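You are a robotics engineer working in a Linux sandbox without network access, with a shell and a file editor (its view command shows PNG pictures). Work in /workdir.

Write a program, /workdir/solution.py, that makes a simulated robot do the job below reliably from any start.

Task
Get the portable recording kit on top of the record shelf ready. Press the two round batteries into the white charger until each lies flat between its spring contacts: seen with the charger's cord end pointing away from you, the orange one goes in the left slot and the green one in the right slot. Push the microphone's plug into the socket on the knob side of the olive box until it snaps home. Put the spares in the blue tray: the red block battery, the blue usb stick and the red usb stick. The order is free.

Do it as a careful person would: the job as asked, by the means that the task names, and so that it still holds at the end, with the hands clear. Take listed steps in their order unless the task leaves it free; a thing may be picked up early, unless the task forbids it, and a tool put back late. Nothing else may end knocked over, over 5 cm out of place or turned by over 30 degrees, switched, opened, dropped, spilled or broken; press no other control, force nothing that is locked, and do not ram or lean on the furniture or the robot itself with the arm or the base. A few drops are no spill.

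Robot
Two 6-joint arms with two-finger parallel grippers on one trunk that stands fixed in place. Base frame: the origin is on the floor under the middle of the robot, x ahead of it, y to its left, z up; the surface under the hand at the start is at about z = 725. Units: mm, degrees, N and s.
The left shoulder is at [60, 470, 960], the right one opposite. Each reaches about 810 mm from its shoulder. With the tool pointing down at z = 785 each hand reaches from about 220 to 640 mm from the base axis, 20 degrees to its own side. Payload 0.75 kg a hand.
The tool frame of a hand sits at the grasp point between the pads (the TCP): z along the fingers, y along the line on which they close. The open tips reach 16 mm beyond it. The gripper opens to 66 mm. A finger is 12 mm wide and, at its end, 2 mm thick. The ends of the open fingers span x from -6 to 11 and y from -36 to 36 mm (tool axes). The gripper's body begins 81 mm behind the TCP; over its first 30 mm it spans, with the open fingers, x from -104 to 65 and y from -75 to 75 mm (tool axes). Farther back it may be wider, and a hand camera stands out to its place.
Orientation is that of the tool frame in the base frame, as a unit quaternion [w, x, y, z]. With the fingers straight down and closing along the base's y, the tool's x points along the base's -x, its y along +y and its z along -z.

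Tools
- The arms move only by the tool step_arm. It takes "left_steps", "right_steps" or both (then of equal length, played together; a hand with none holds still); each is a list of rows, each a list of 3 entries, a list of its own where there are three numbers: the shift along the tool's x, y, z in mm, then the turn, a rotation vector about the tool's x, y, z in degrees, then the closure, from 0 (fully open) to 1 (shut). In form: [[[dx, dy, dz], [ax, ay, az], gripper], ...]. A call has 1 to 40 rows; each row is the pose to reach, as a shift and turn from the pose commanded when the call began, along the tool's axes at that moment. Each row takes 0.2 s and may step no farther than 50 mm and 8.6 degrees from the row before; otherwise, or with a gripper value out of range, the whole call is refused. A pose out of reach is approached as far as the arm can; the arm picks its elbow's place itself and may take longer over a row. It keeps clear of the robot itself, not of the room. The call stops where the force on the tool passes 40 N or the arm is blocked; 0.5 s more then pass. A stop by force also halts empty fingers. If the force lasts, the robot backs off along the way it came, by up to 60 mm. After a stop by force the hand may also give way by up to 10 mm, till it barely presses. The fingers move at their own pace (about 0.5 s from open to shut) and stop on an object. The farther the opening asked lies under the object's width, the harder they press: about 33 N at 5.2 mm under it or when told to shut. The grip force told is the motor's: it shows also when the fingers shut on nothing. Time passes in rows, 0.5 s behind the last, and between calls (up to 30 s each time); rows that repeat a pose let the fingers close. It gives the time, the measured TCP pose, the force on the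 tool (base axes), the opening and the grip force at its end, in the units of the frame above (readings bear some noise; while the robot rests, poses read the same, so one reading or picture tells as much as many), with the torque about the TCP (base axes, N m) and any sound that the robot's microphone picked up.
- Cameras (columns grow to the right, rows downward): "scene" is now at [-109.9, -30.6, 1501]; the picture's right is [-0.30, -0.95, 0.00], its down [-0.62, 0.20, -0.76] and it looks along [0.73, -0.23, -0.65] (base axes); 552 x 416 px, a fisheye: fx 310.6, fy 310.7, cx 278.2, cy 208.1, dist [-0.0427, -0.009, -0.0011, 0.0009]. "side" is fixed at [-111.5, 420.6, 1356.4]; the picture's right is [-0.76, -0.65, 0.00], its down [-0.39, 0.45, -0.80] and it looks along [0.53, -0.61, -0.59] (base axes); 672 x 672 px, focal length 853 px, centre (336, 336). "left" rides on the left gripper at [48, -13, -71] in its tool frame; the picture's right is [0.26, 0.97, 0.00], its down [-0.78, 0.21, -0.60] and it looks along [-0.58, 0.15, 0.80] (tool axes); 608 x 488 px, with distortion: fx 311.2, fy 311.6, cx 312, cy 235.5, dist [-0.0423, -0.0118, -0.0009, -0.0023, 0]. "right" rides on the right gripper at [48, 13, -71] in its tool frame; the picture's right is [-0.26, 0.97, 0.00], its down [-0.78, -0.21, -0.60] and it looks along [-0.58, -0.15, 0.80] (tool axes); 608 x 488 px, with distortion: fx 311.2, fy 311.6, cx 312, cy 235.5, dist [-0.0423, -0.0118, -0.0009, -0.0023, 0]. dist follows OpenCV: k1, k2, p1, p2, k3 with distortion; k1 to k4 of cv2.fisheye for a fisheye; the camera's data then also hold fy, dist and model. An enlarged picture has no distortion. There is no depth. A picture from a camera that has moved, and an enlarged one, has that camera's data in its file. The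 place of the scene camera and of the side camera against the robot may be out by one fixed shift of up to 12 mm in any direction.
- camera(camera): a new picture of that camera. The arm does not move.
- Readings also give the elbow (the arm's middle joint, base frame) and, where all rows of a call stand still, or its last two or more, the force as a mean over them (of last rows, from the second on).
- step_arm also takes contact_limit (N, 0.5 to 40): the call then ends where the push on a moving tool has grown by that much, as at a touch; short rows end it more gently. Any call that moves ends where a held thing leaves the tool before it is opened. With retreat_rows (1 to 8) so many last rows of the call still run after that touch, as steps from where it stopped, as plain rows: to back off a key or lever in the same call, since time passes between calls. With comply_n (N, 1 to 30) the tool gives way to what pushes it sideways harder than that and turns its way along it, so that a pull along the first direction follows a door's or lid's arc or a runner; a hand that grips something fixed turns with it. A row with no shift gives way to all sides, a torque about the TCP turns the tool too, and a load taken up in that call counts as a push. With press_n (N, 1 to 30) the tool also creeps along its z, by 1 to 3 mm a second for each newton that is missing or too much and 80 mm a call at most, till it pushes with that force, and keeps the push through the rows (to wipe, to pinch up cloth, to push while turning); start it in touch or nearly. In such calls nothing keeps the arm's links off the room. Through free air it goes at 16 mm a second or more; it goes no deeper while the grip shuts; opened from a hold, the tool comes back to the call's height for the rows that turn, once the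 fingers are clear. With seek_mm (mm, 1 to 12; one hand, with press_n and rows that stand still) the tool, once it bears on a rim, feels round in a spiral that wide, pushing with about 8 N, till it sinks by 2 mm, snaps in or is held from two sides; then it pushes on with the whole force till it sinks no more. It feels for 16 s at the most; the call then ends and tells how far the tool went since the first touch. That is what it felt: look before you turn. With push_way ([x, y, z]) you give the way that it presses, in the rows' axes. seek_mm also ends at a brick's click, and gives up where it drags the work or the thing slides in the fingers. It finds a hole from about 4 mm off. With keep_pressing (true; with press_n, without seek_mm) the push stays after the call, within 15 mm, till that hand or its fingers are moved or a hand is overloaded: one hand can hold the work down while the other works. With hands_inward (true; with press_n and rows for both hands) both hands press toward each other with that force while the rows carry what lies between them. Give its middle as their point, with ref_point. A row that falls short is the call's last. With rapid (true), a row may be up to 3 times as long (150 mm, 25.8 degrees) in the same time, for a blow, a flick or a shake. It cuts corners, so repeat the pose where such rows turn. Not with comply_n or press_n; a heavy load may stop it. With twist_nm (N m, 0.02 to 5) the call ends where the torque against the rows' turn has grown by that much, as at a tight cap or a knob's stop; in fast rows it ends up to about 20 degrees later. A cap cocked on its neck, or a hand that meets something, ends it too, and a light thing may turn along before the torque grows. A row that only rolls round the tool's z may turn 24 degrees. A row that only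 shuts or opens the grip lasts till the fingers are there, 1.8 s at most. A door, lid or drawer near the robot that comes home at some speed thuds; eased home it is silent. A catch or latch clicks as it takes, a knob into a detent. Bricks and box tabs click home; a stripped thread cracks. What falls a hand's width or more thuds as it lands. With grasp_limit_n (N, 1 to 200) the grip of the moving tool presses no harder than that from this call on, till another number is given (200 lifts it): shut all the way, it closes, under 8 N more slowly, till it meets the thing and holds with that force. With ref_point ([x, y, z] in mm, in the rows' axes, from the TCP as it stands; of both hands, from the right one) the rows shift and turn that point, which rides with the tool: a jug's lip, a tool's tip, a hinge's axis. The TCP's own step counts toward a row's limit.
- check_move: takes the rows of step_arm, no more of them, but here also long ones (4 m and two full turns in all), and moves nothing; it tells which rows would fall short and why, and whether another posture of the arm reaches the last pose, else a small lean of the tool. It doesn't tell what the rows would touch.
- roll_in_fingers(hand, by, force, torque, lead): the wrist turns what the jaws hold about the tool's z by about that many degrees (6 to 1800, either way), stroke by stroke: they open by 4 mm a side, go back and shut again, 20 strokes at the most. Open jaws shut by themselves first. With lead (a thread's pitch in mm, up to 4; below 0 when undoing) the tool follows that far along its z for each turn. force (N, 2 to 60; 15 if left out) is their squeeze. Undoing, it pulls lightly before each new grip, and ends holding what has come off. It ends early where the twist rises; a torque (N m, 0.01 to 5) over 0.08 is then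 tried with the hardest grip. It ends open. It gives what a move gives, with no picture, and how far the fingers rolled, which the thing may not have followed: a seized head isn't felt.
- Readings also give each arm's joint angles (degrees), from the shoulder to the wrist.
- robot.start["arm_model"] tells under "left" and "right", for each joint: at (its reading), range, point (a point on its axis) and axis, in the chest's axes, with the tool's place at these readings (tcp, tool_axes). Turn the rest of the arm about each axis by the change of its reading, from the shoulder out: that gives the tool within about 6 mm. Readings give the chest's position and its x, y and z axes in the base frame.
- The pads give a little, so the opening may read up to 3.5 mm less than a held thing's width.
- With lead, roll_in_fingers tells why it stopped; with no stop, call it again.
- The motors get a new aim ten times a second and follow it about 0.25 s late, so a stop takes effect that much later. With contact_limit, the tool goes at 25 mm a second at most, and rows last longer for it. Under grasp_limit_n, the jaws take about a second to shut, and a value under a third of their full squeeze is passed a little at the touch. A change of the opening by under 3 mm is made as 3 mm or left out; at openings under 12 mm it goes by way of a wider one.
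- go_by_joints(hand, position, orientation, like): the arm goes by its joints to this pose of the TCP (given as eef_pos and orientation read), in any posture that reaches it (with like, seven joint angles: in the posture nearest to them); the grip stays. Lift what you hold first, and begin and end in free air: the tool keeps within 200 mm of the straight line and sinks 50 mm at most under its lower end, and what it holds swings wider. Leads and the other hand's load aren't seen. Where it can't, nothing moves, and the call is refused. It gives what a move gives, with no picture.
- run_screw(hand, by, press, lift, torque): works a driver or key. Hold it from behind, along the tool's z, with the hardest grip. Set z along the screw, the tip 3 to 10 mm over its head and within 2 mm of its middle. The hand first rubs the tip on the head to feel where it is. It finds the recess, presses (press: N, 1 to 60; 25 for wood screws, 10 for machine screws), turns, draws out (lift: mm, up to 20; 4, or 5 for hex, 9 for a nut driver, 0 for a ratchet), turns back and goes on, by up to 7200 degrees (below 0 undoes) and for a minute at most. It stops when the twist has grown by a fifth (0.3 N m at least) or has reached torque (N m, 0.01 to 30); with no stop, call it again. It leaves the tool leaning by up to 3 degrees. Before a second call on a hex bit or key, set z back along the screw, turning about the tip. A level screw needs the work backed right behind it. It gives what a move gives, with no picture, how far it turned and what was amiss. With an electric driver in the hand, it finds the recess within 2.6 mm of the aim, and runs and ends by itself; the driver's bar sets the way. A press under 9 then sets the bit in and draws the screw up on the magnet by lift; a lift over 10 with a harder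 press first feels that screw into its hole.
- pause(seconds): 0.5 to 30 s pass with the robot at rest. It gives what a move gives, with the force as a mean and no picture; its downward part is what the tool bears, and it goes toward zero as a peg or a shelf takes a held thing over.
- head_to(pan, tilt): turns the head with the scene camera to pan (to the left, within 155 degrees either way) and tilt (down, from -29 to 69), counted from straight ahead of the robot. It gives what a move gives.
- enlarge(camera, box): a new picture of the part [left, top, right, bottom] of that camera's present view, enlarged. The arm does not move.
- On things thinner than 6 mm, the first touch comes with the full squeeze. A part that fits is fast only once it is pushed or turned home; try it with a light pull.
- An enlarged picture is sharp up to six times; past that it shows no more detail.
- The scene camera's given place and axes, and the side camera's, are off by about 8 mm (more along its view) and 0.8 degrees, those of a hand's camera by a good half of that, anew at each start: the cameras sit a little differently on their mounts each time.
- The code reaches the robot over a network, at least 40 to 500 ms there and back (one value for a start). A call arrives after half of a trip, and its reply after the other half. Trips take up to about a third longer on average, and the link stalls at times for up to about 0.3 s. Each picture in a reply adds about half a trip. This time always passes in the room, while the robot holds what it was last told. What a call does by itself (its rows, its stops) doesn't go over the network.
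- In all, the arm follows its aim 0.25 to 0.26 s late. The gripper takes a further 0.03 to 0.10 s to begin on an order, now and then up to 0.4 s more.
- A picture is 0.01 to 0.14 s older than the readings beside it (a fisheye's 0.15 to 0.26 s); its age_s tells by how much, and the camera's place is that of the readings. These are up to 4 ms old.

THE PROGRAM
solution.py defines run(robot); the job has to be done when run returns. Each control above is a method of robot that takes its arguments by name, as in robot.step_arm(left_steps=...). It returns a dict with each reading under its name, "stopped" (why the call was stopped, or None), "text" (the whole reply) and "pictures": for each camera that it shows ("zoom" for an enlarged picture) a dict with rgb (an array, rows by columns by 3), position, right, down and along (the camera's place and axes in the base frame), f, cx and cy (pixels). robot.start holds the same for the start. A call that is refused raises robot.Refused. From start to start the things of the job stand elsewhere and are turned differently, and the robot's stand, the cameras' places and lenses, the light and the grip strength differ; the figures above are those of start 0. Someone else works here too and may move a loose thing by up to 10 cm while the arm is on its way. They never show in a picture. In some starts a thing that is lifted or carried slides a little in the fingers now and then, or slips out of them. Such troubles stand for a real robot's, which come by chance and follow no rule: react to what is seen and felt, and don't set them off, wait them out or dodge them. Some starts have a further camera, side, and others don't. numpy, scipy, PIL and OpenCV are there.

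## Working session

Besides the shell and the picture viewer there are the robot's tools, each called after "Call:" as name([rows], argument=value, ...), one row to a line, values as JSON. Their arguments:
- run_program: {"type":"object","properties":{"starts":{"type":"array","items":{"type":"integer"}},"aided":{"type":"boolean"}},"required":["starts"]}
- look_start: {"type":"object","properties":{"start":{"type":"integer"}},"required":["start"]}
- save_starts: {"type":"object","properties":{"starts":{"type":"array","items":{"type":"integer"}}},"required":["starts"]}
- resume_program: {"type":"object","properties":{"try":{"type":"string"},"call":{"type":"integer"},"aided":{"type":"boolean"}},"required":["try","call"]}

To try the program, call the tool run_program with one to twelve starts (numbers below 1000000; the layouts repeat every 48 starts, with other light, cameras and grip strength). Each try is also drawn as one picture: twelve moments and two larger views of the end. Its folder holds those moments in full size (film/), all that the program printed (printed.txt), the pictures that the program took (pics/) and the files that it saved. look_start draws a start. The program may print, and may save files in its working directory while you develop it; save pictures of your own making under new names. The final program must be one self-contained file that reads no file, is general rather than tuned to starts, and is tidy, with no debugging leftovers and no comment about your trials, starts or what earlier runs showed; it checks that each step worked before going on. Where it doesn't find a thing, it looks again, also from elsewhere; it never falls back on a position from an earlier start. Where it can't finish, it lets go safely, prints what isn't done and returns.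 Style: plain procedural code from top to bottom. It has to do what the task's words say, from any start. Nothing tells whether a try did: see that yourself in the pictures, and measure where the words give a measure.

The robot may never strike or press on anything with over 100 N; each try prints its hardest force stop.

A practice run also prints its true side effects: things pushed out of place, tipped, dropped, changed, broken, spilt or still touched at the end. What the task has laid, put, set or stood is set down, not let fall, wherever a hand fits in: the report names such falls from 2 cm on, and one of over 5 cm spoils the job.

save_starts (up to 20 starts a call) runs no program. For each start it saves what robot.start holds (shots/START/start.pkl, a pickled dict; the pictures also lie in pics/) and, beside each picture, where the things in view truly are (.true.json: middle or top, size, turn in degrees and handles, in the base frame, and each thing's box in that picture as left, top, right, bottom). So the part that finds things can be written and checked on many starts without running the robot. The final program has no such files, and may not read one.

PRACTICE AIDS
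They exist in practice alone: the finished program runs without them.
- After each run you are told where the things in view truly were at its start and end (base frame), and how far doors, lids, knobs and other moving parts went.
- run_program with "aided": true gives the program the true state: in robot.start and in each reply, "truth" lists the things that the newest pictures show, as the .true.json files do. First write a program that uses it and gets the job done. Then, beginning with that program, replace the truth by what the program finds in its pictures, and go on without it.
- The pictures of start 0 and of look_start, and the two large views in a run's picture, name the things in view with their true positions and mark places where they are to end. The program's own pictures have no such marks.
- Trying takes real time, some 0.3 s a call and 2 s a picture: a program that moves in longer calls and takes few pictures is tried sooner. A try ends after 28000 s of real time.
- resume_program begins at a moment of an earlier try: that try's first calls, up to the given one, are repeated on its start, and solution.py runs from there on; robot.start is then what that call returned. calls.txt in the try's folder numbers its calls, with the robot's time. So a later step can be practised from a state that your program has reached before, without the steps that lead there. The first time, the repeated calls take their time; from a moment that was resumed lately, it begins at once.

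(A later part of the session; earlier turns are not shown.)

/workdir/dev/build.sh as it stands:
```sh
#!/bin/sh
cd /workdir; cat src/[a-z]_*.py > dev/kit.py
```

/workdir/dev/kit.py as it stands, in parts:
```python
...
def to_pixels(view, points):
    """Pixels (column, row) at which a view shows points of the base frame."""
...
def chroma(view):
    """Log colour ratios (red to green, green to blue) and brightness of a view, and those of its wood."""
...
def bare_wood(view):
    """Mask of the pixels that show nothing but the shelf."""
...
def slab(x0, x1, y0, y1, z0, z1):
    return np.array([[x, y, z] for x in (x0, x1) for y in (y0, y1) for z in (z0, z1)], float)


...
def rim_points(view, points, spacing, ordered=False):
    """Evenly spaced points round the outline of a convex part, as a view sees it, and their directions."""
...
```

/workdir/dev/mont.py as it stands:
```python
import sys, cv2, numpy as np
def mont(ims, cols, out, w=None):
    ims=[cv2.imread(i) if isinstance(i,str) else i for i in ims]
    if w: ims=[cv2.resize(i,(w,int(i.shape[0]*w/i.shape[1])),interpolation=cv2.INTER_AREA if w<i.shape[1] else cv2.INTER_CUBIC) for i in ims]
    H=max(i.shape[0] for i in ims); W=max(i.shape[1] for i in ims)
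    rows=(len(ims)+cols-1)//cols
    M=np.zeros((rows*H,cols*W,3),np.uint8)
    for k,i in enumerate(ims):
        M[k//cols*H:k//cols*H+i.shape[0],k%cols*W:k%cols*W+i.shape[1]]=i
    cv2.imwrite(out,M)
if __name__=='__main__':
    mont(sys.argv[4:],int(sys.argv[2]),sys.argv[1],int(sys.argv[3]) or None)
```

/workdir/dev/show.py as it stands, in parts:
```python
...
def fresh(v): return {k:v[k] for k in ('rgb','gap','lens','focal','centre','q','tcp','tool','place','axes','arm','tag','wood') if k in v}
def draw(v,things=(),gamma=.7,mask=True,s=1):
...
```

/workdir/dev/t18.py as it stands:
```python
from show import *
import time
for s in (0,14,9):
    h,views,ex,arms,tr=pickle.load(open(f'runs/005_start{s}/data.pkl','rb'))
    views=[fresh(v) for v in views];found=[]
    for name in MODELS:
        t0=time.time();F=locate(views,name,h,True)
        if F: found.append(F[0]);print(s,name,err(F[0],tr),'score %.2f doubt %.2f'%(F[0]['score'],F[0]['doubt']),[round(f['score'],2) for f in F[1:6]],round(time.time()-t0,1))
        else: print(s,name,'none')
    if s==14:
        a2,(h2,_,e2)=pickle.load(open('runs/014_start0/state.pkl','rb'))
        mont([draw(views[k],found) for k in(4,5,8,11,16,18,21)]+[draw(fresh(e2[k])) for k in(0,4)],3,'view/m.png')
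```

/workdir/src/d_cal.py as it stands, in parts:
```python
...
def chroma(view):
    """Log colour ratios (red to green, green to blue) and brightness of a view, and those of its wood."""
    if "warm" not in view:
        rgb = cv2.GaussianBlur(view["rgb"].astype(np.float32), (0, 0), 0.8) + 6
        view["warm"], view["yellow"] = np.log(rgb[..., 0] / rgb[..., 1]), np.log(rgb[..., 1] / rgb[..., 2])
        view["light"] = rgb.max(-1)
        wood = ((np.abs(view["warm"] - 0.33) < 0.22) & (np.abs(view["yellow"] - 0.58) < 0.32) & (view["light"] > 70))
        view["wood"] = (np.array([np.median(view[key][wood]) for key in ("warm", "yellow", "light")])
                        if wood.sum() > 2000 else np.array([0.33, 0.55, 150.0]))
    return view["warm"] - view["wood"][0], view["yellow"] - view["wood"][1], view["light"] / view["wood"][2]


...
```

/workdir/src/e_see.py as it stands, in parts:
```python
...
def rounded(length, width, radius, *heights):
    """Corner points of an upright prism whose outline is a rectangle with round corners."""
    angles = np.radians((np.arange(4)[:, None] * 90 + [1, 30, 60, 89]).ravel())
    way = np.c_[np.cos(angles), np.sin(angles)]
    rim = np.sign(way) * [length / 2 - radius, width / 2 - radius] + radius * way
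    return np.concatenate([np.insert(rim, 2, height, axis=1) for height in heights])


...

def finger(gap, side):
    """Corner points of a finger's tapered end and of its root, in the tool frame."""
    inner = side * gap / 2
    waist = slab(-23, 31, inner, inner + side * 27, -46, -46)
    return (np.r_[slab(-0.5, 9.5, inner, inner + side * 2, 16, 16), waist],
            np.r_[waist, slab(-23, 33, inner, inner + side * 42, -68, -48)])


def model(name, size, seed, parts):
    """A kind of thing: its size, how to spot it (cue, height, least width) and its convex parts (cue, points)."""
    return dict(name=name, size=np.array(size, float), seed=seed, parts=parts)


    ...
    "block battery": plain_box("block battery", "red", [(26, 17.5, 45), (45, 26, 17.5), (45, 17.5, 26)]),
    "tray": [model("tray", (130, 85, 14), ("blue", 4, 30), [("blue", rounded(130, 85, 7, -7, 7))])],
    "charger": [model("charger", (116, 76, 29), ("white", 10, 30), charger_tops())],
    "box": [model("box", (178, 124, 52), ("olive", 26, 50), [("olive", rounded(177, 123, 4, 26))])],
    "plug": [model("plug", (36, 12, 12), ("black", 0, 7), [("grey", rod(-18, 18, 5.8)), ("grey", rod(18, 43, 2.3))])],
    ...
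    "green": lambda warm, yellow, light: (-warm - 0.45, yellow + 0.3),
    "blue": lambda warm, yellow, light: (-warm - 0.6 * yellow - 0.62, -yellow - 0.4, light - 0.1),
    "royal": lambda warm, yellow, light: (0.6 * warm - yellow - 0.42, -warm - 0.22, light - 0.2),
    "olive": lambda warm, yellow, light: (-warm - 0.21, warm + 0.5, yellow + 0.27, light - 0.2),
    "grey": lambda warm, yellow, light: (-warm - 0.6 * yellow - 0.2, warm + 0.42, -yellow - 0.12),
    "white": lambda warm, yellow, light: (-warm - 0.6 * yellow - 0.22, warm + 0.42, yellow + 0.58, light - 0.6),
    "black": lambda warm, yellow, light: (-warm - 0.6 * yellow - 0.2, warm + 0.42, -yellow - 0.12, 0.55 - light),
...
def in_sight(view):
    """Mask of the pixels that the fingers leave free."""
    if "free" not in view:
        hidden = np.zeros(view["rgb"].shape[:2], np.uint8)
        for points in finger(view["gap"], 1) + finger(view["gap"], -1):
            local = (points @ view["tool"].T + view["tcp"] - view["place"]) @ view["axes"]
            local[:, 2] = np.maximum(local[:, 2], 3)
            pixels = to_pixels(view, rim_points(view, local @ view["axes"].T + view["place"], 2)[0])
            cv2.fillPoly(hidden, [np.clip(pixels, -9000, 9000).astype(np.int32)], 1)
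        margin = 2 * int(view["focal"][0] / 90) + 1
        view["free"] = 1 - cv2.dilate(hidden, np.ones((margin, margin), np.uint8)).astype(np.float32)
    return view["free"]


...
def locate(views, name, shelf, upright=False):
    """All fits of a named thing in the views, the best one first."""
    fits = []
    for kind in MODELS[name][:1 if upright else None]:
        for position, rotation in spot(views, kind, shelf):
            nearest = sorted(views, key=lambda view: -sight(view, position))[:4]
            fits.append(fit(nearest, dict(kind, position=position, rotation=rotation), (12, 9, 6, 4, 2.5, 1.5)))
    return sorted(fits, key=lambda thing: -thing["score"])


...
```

View /workdir/view/m.png

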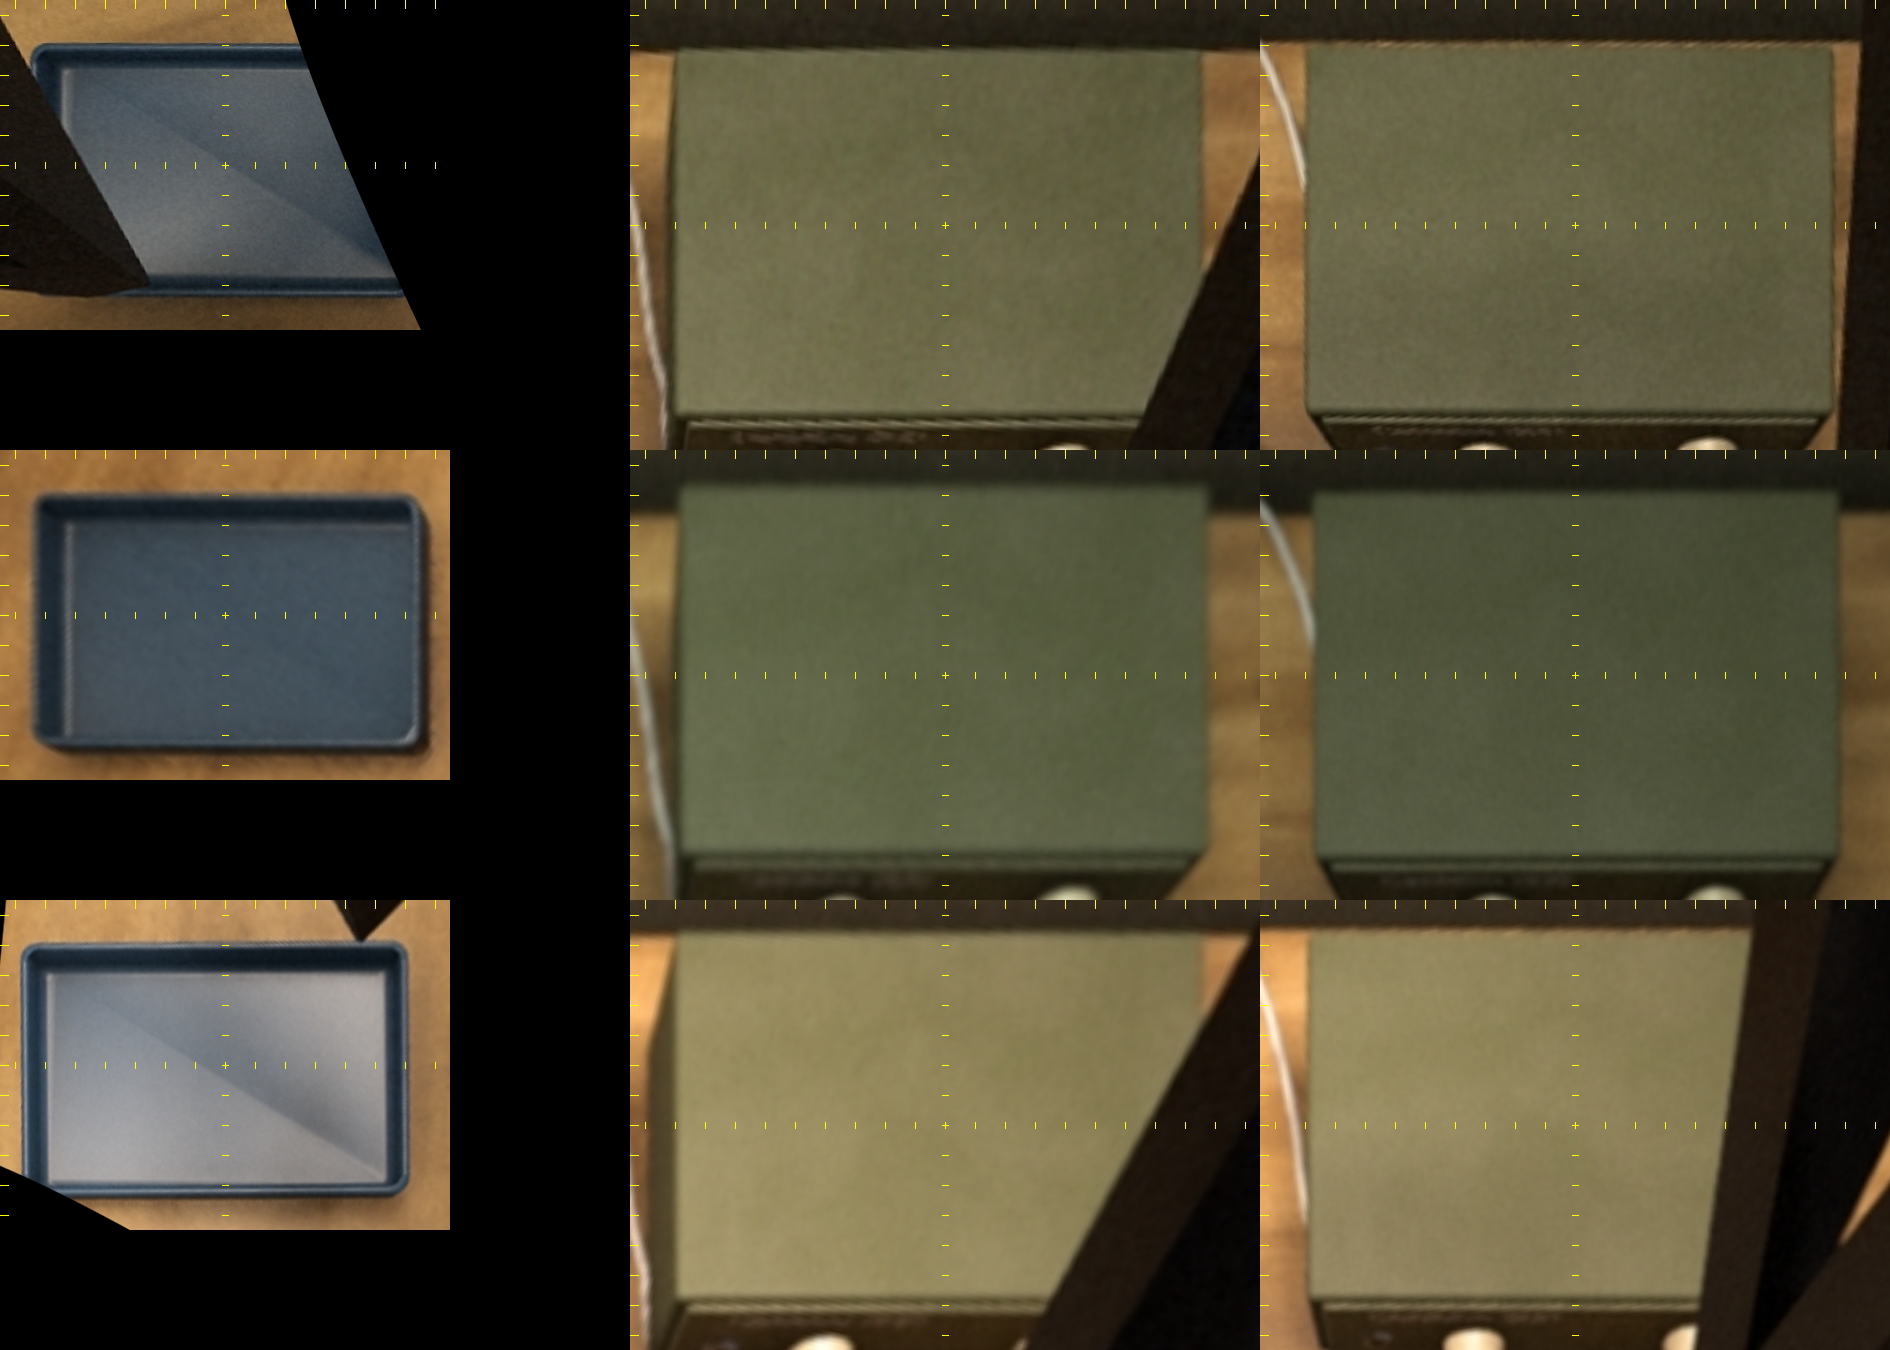

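View /workdir/view/m2.png

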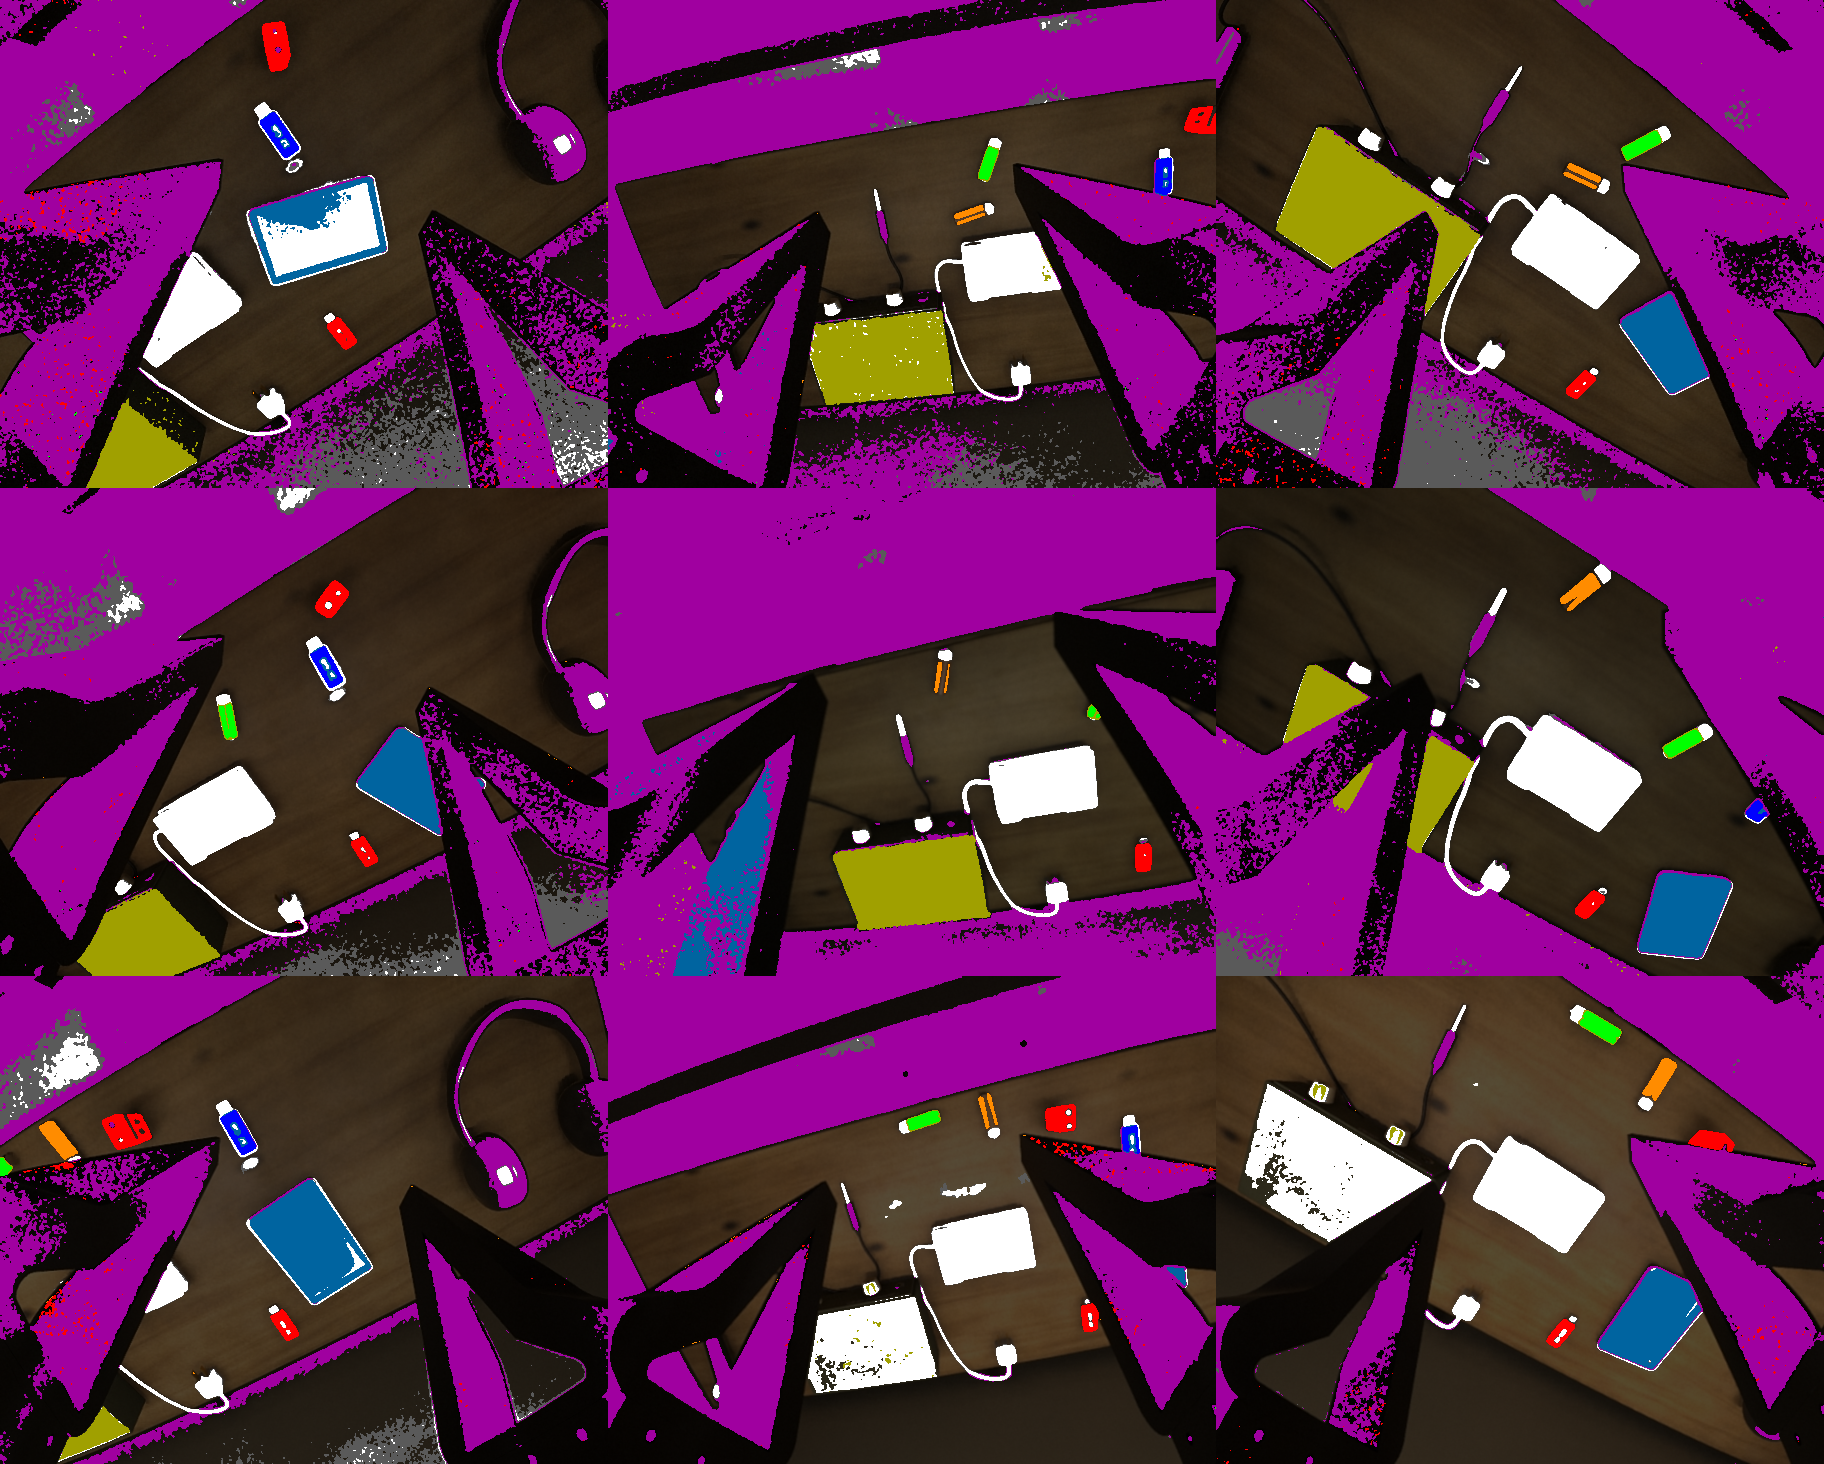

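```bash
cd /workdir; cat > dev/t20.py <<'E'
from show import *
a2,(h2,_,e2)=pickle.load(open('runs/014_start0/state.pkl','rb'))
v=fresh(e2[4])
def sym(pl,pr):
    def r(p):
        a=to_pixels(v,v['tcp']+v['tool']@[p[0],-p[1],p[2]]);b=to_pixels(v,v['tcp']+v['tool']@p)
        return np.r_[a-pl,b-pr]
    s=least_squares(r,[20,20,-30]);print(s.x-[0,v['gap']/2,0],s.fun)
sym([184,299],[434,244]);sym([45,345],[530,250]);sym([287,188],[320,180])
for s in (0,14,9):
    h,views,ex,arms,tr=pickle.load(open(f'runs/005_start{s}/data.pkl','rb'))
    for part in (views[:11],views[11:]):
        A=[]
        for w in part:
            w=fresh(w);w.pop('wood',None);chroma(w);m=bare_wood(w)>0
            A.append(np.c_[w['warm'][m],w['yellow'][m],w['light'][m]])
        A=np.concatenate(A)
        print(s,[(lo,np.median(A[(A[:,2]>lo)&(A[:,2]<lo+30),:2],0) if ((A[:,2]>lo)&(A[:,2]<lo+30)).sum()>100 else None) for lo in range(80,260,30)])
E
python3 dev/t20.py
```

```text
[  8.31  24.8  -22.91] [-0.67 -3.58  0.62  3.15]
[ 28.39  27.95 -48.74] [-0.74 -4.93  0.74  3.7 ]
[ 9.24  0.48 18.52] [-0.02 -0.1   0.02  0.1 ]
0 [(80, array([0.29, 0.5 ], dtype=float32)), (110, array([0.3 , 0.51], dtype=float32)), (140, array([0.27, 0.49], dtype=float32)), (170, array([0.26, 0.49], dtype=float32)), (200, array([0.25, 0.47], dtype=float32)), (230, None)]
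0 [(80, array([0.3 , 0.49], dtype=float32)), (110, array([0.31, 0.52], dtype=float32)), (140, array([0.29, 0.51], dtype=float32)), (170, array([0.27, 0.49], dtype=float32)), (200, array([0.25, 0.44], dtype=float32)), (230, array([0.22, 0.37], dtype=float32))]
14 [(80, array([0.33, 0.49], dtype=float32)), (110, array([0.35, 0.54], dtype=float32)), (140, array([0.33, 0.51], dtype=float32)), (170, array([0.3, 0.5], dtype=float32)), (200, array([0.29, 0.45], dtype=float32)), (230, array([0.27, 0.44], dtype=float32))]
14 [(80, array([0.24, 0.52], dtype=float32)), (110, array([0.23, 0.49], dtype=float32)), (140, array([0.2 , 0.46], dtype=float32)), (170, array([0.17, 0.42], dtype=float32)), (200, array([0.16, 0.38], dtype=float32)), (230, None)]
9 [(80, array([0.18, 0.33], dtype=float32)), (110, array([0.29, 0.41], dtype=float32)), (140, array([0.31, 0.5 ], dtype=float32)), (170, array([0.28, 0.48], dtype=float32)), (200, array([0.26, 0.45], dtype=float32)), (230, array([0.24, 0.42], dtype=float32))]
9 [(80, array([0.21, 0.34], dtype=float32)), (110, array([0.2 , 0.33], dtype=float32)), (140, array([0.34, 0.49], dtype=float32)), (170, array([0.33, 0.52], dtype=float32)), (200, array([0.31, 0.5 ], dtype=float32)), (230, array([0.29, 0.47], dtype=float32))]
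```

```bash
cd /workdir; cat > dev/t20.py <<'E'
from show import *
a2,(h2,_,e2)=pickle.load(open('runs/014_start0/state.pkl','rb'))
def parts(gap,side):
    i=side*gap/2
    tip=slab(-0.5,9.5,i,i+side*2,16,16)
    return [np.r_[tip,slab(-23,31,i,i+side*1,-46,-46),slab(-3,12,i,i+side*24,-27,-27)],
            np.r_[slab(-3,12,i,i+side*24,-27,-27),slab(-12,21,i,i+side*30,-33,-33),slab(-20,29,i,i+side*29,-50,-50),slab(-23,31,i,i+side*25,-66,-46)]]
ims=[]
for k,own in((0,0),(4,4),(6,6),(6,4),(7,4)):
    v=fresh(e2[k]);o=e2[own];im=draw(v,mask=False,gamma=.5)
    for sd in(1,-1):
        for P in parts(o['gap'],sd):
            px=to_pixels(v,rim_points(v,P@o['tool'].T+o['tcp'],1)[0])
            cv2.polylines(im,[np.clip(px,-5000,5000).astype(np.int32)],True,(0,0,255),1)
    ims.append(im)
st=pickle.load(open('shots/0/start.pkl','rb'));P=st['pictures']['side'];im=np.clip(255*(P['rgb'][...,::-1]/255.)**.5,0,255).astype(np.uint8)
ims.append(cv2.resize(im[0:244,200:504],None,fx=2,fy=2,interpolation=cv2.INTER_CUBIC))
mont(ims,3,'view/m.png')
E
python3 dev/t20.py
```

```text
(no output)
```

View /workdir/view/m.png

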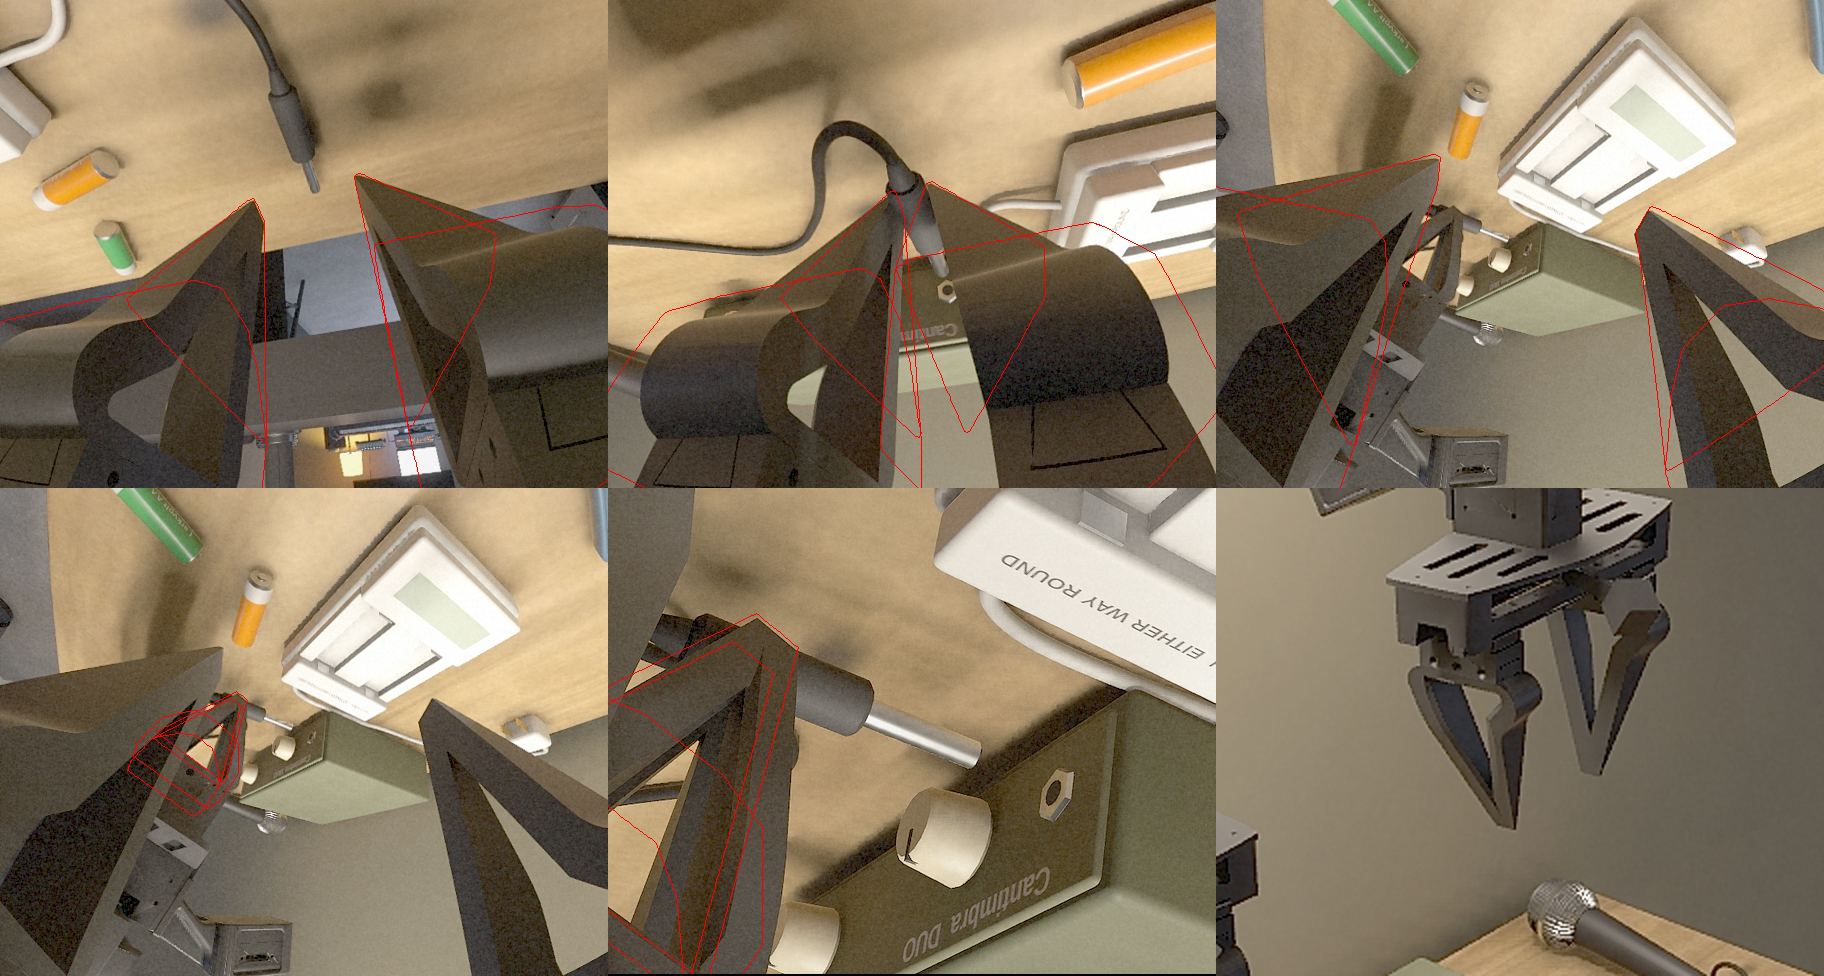

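```bash
cd /workdir; python3 - <<'E'
import re
s=open('src/e_see.py').read()
a=s.index('def finger(');b=s.index('def model(')
s=s[:a]+'''def finger(gap, side):
    """Corner points of a finger's tapered end and of its root, in the tool frame."""
    tip, waist = slab(-0.5, 9.5, 0, 2, 16, 16), slab(-19, 17.5, 3, 21.5, -34, -34)
    root = np.r_[waist, slab(-23, 25, 4, 25, -41, -41), slab(-23, 31, 4, 28, -66, -50)]
    return [(points + [0, gap / 2, 0]) * [1, side, 1] for points in (np.r_[tip, waist], root)]


'''+s[b:]
s=s.replace('''("blue", rounded(130, 85, 7, -7, 7))''','''("cool", rounded(129.5, 84.5, 6, -7, 7))''')
s=s.replace('rounded(177, 123, 4, 26)','rounded(176, 122, 3, 26.5)')
s=s.replace('''    "olive": lambda warm, yellow, light: (-warm - 0.21, warm + 0.5, yellow + 0.27, light - 0.2),''','''    "cool": lambda warm, yellow, light: (-warm - 0.6 * yellow - 0.3,),
    "olive": lambda warm, yellow, light: (-warm - 0.14, warm + 0.5, yellow + 0.26, (light - 0.36) / 2),''')
s=s.replace('''(-warm - 0.6 * yellow - 0.22, warm + 0.42, yellow + 0.58, light - 0.6)''','''(-yellow - 0.24, warm + 0.42, yellow + 0.58, light - 0.6)''')
s=s.replace('''(-warm - 0.6 * yellow - 0.62, -yellow - 0.4, light - 0.1)''','''(-warm - 0.6 * yellow - 0.56, -yellow - 0.4, light - 0.15)''')
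s=s.replace('''    nearest = sorted''','''    nearest = sorted''')
s=s.replace('margin = 2 * int(view["focal"][0] / 90) + 1','margin = 2 * int(view["focal"][0] / 100) + 1')
open('src/e_see.py','w').write(s)
s=open('src/d_cal.py').read()
s=s.replace('''        view["light"] = rgb.max(-1)
        wood = ((np.abs(view["warm"] - 0.33) < 0.22) & (np.abs(view["yellow"] - 0.58) < 0.32) & (view["light"] > 70))
        view["wood"] = (np.array([np.median(view[key][wood]) for key in ("warm", "yellow", "light")])
                        if wood.sum() > 2000 else np.array([0.33, 0.55, 150.0]))
''','''        view["light"] = rgb.max(-1)
    if "wood" not in view:
        wood = (np.abs(view["warm"] - 0.33) < 0.22) & (np.abs(view["yellow"] - 0.58) < 0.32) & (view["light"] > 70)
        view["wood"] = (np.array([np.median(view[key][wood]) for key in ("warm", "yellow", "light")])
                        if wood.sum() > 2000 else np.array([0.28, 0.48, 160.0]))
''')
open('src/d_cal.py','w').write(s)
E
sh dev/build.sh; sed -i 's/\[round(f\[.score.\],2) for f in F\[1:6\]\]/np.array([f["score"] for f in F[1:6]])/' dev/t18.py; python3 dev/t18.py
```

```text
0 orange battery [-0.84  1.2  -0.5   0.02] score 0.79 doubt 0.10 [0.54] 1.2
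0 green battery [-1.3   1.29 -0.5  -0.13] score 0.79 doubt 0.11 [0.54] 0.5
0 blue usb stick [-1.28  1.1  -0.5  -0.2 ] score 0.90 doubt 0.10 [] 0.4
0 red usb stick [-0.16  1.86 -0.5   0.76] score 0.88 doubt 0.14 [0.29] 0.4
0 block battery [-1.1   1.83 -2.   -1.48] score 0.88 doubt 0.09 [0.87 0.84 0.36 0.2  0.18] 0.4
0 tray [-1.02  1.37 -0.5  -0.19] score 0.87 doubt 0.11 [] 0.5
0 charger [-1.    1.42 -0.    0.04] score 0.72 doubt 0.08 [0.57 0.2  0.19] 0.7
0 box [-5.91  2.95 -0.5  -0.04] score 0.53 doubt 0.13 [0.04] 0.4
0 plug [ 0.48  0.46 -0.5  -1.64] score 0.62 doubt 0.15 [0.49 0.24 0.21 0.12 0.11] 0.5
14 orange battery [ 0.6  -0.69 -0.23  0.5 ] score 0.67 doubt 0.11 [0.46] 0.9
14 green battery [ 0.04 -0.93 -0.23 -0.46] score 0.59 doubt 0.12 [0.35] 0.4
14 blue usb stick [-0.25 -0.65 -0.23  0.06] score 0.81 doubt 0.12 [] 0.3
14 red usb stick [ 2.61  0.85 -0.23  0.86] score 0.90 doubt 0.13 [0.23] 0.4
14 block battery [-0.53 -0.72 -1.73  1.18] score 0.83 doubt 0.09 [0.82 0.82 0.35 0.15 0.15] 0.4
14 tray [ 0.89  0.95 -0.23 -0.38] score 0.57 doubt 0.16 [] 0.4
14 charger [ 1.38 -0.37  0.27  0.15] score 0.66 doubt 0.08 [0.48] 0.5
14 box [-4.68  1.59 -0.23  0.13] score 0.56 doubt 0.13 [] 0.3
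14 plug [ 0.55  0.41 -0.23 -0.41] score 0.48 doubt 0.17 [0.46 0.4  0.33 0.28 0.25] 0.6
9 orange battery [ 4.07  0.88 -0.73  0.53] score 0.77 doubt 0.10 [0.57] 0.9
9 green battery [ 3.58  0.65 -0.73  1.26] score 0.76 doubt 0.10 [0.48] 0.4
9 blue usb stick [ 3.32  0.72 -0.73  0.3 ] score 0.81 doubt 0.11 [] 0.3
9 red usb stick [ 3.63  1.2  -0.73  0.13] score 0.91 doubt 0.11 [0.4] 0.3
9 block battery [ 3.14  0.93 -2.23  0.06] score 0.78 doubt 0.10 [0.77 0.77 0.38] 0.3
9 tray [ 3.25  1.14 -0.73  0.45] score 0.67 doubt 0.12 [] 0.3
9 charger [ 3.22  0.6  -0.23  0.12] score 0.71 doubt 0.07 [0.47 0.15 0.14] 0.6
9 box [-0.8   0.91 -0.73  0.39] score 0.44 doubt 0.15 [] 0.3
9 plug [ 4.21 -0.39 -0.73 -2.58] score 0.52 doubt 0.18 [0.38 0.35 0.3  0.26 0.25] 0.7
```

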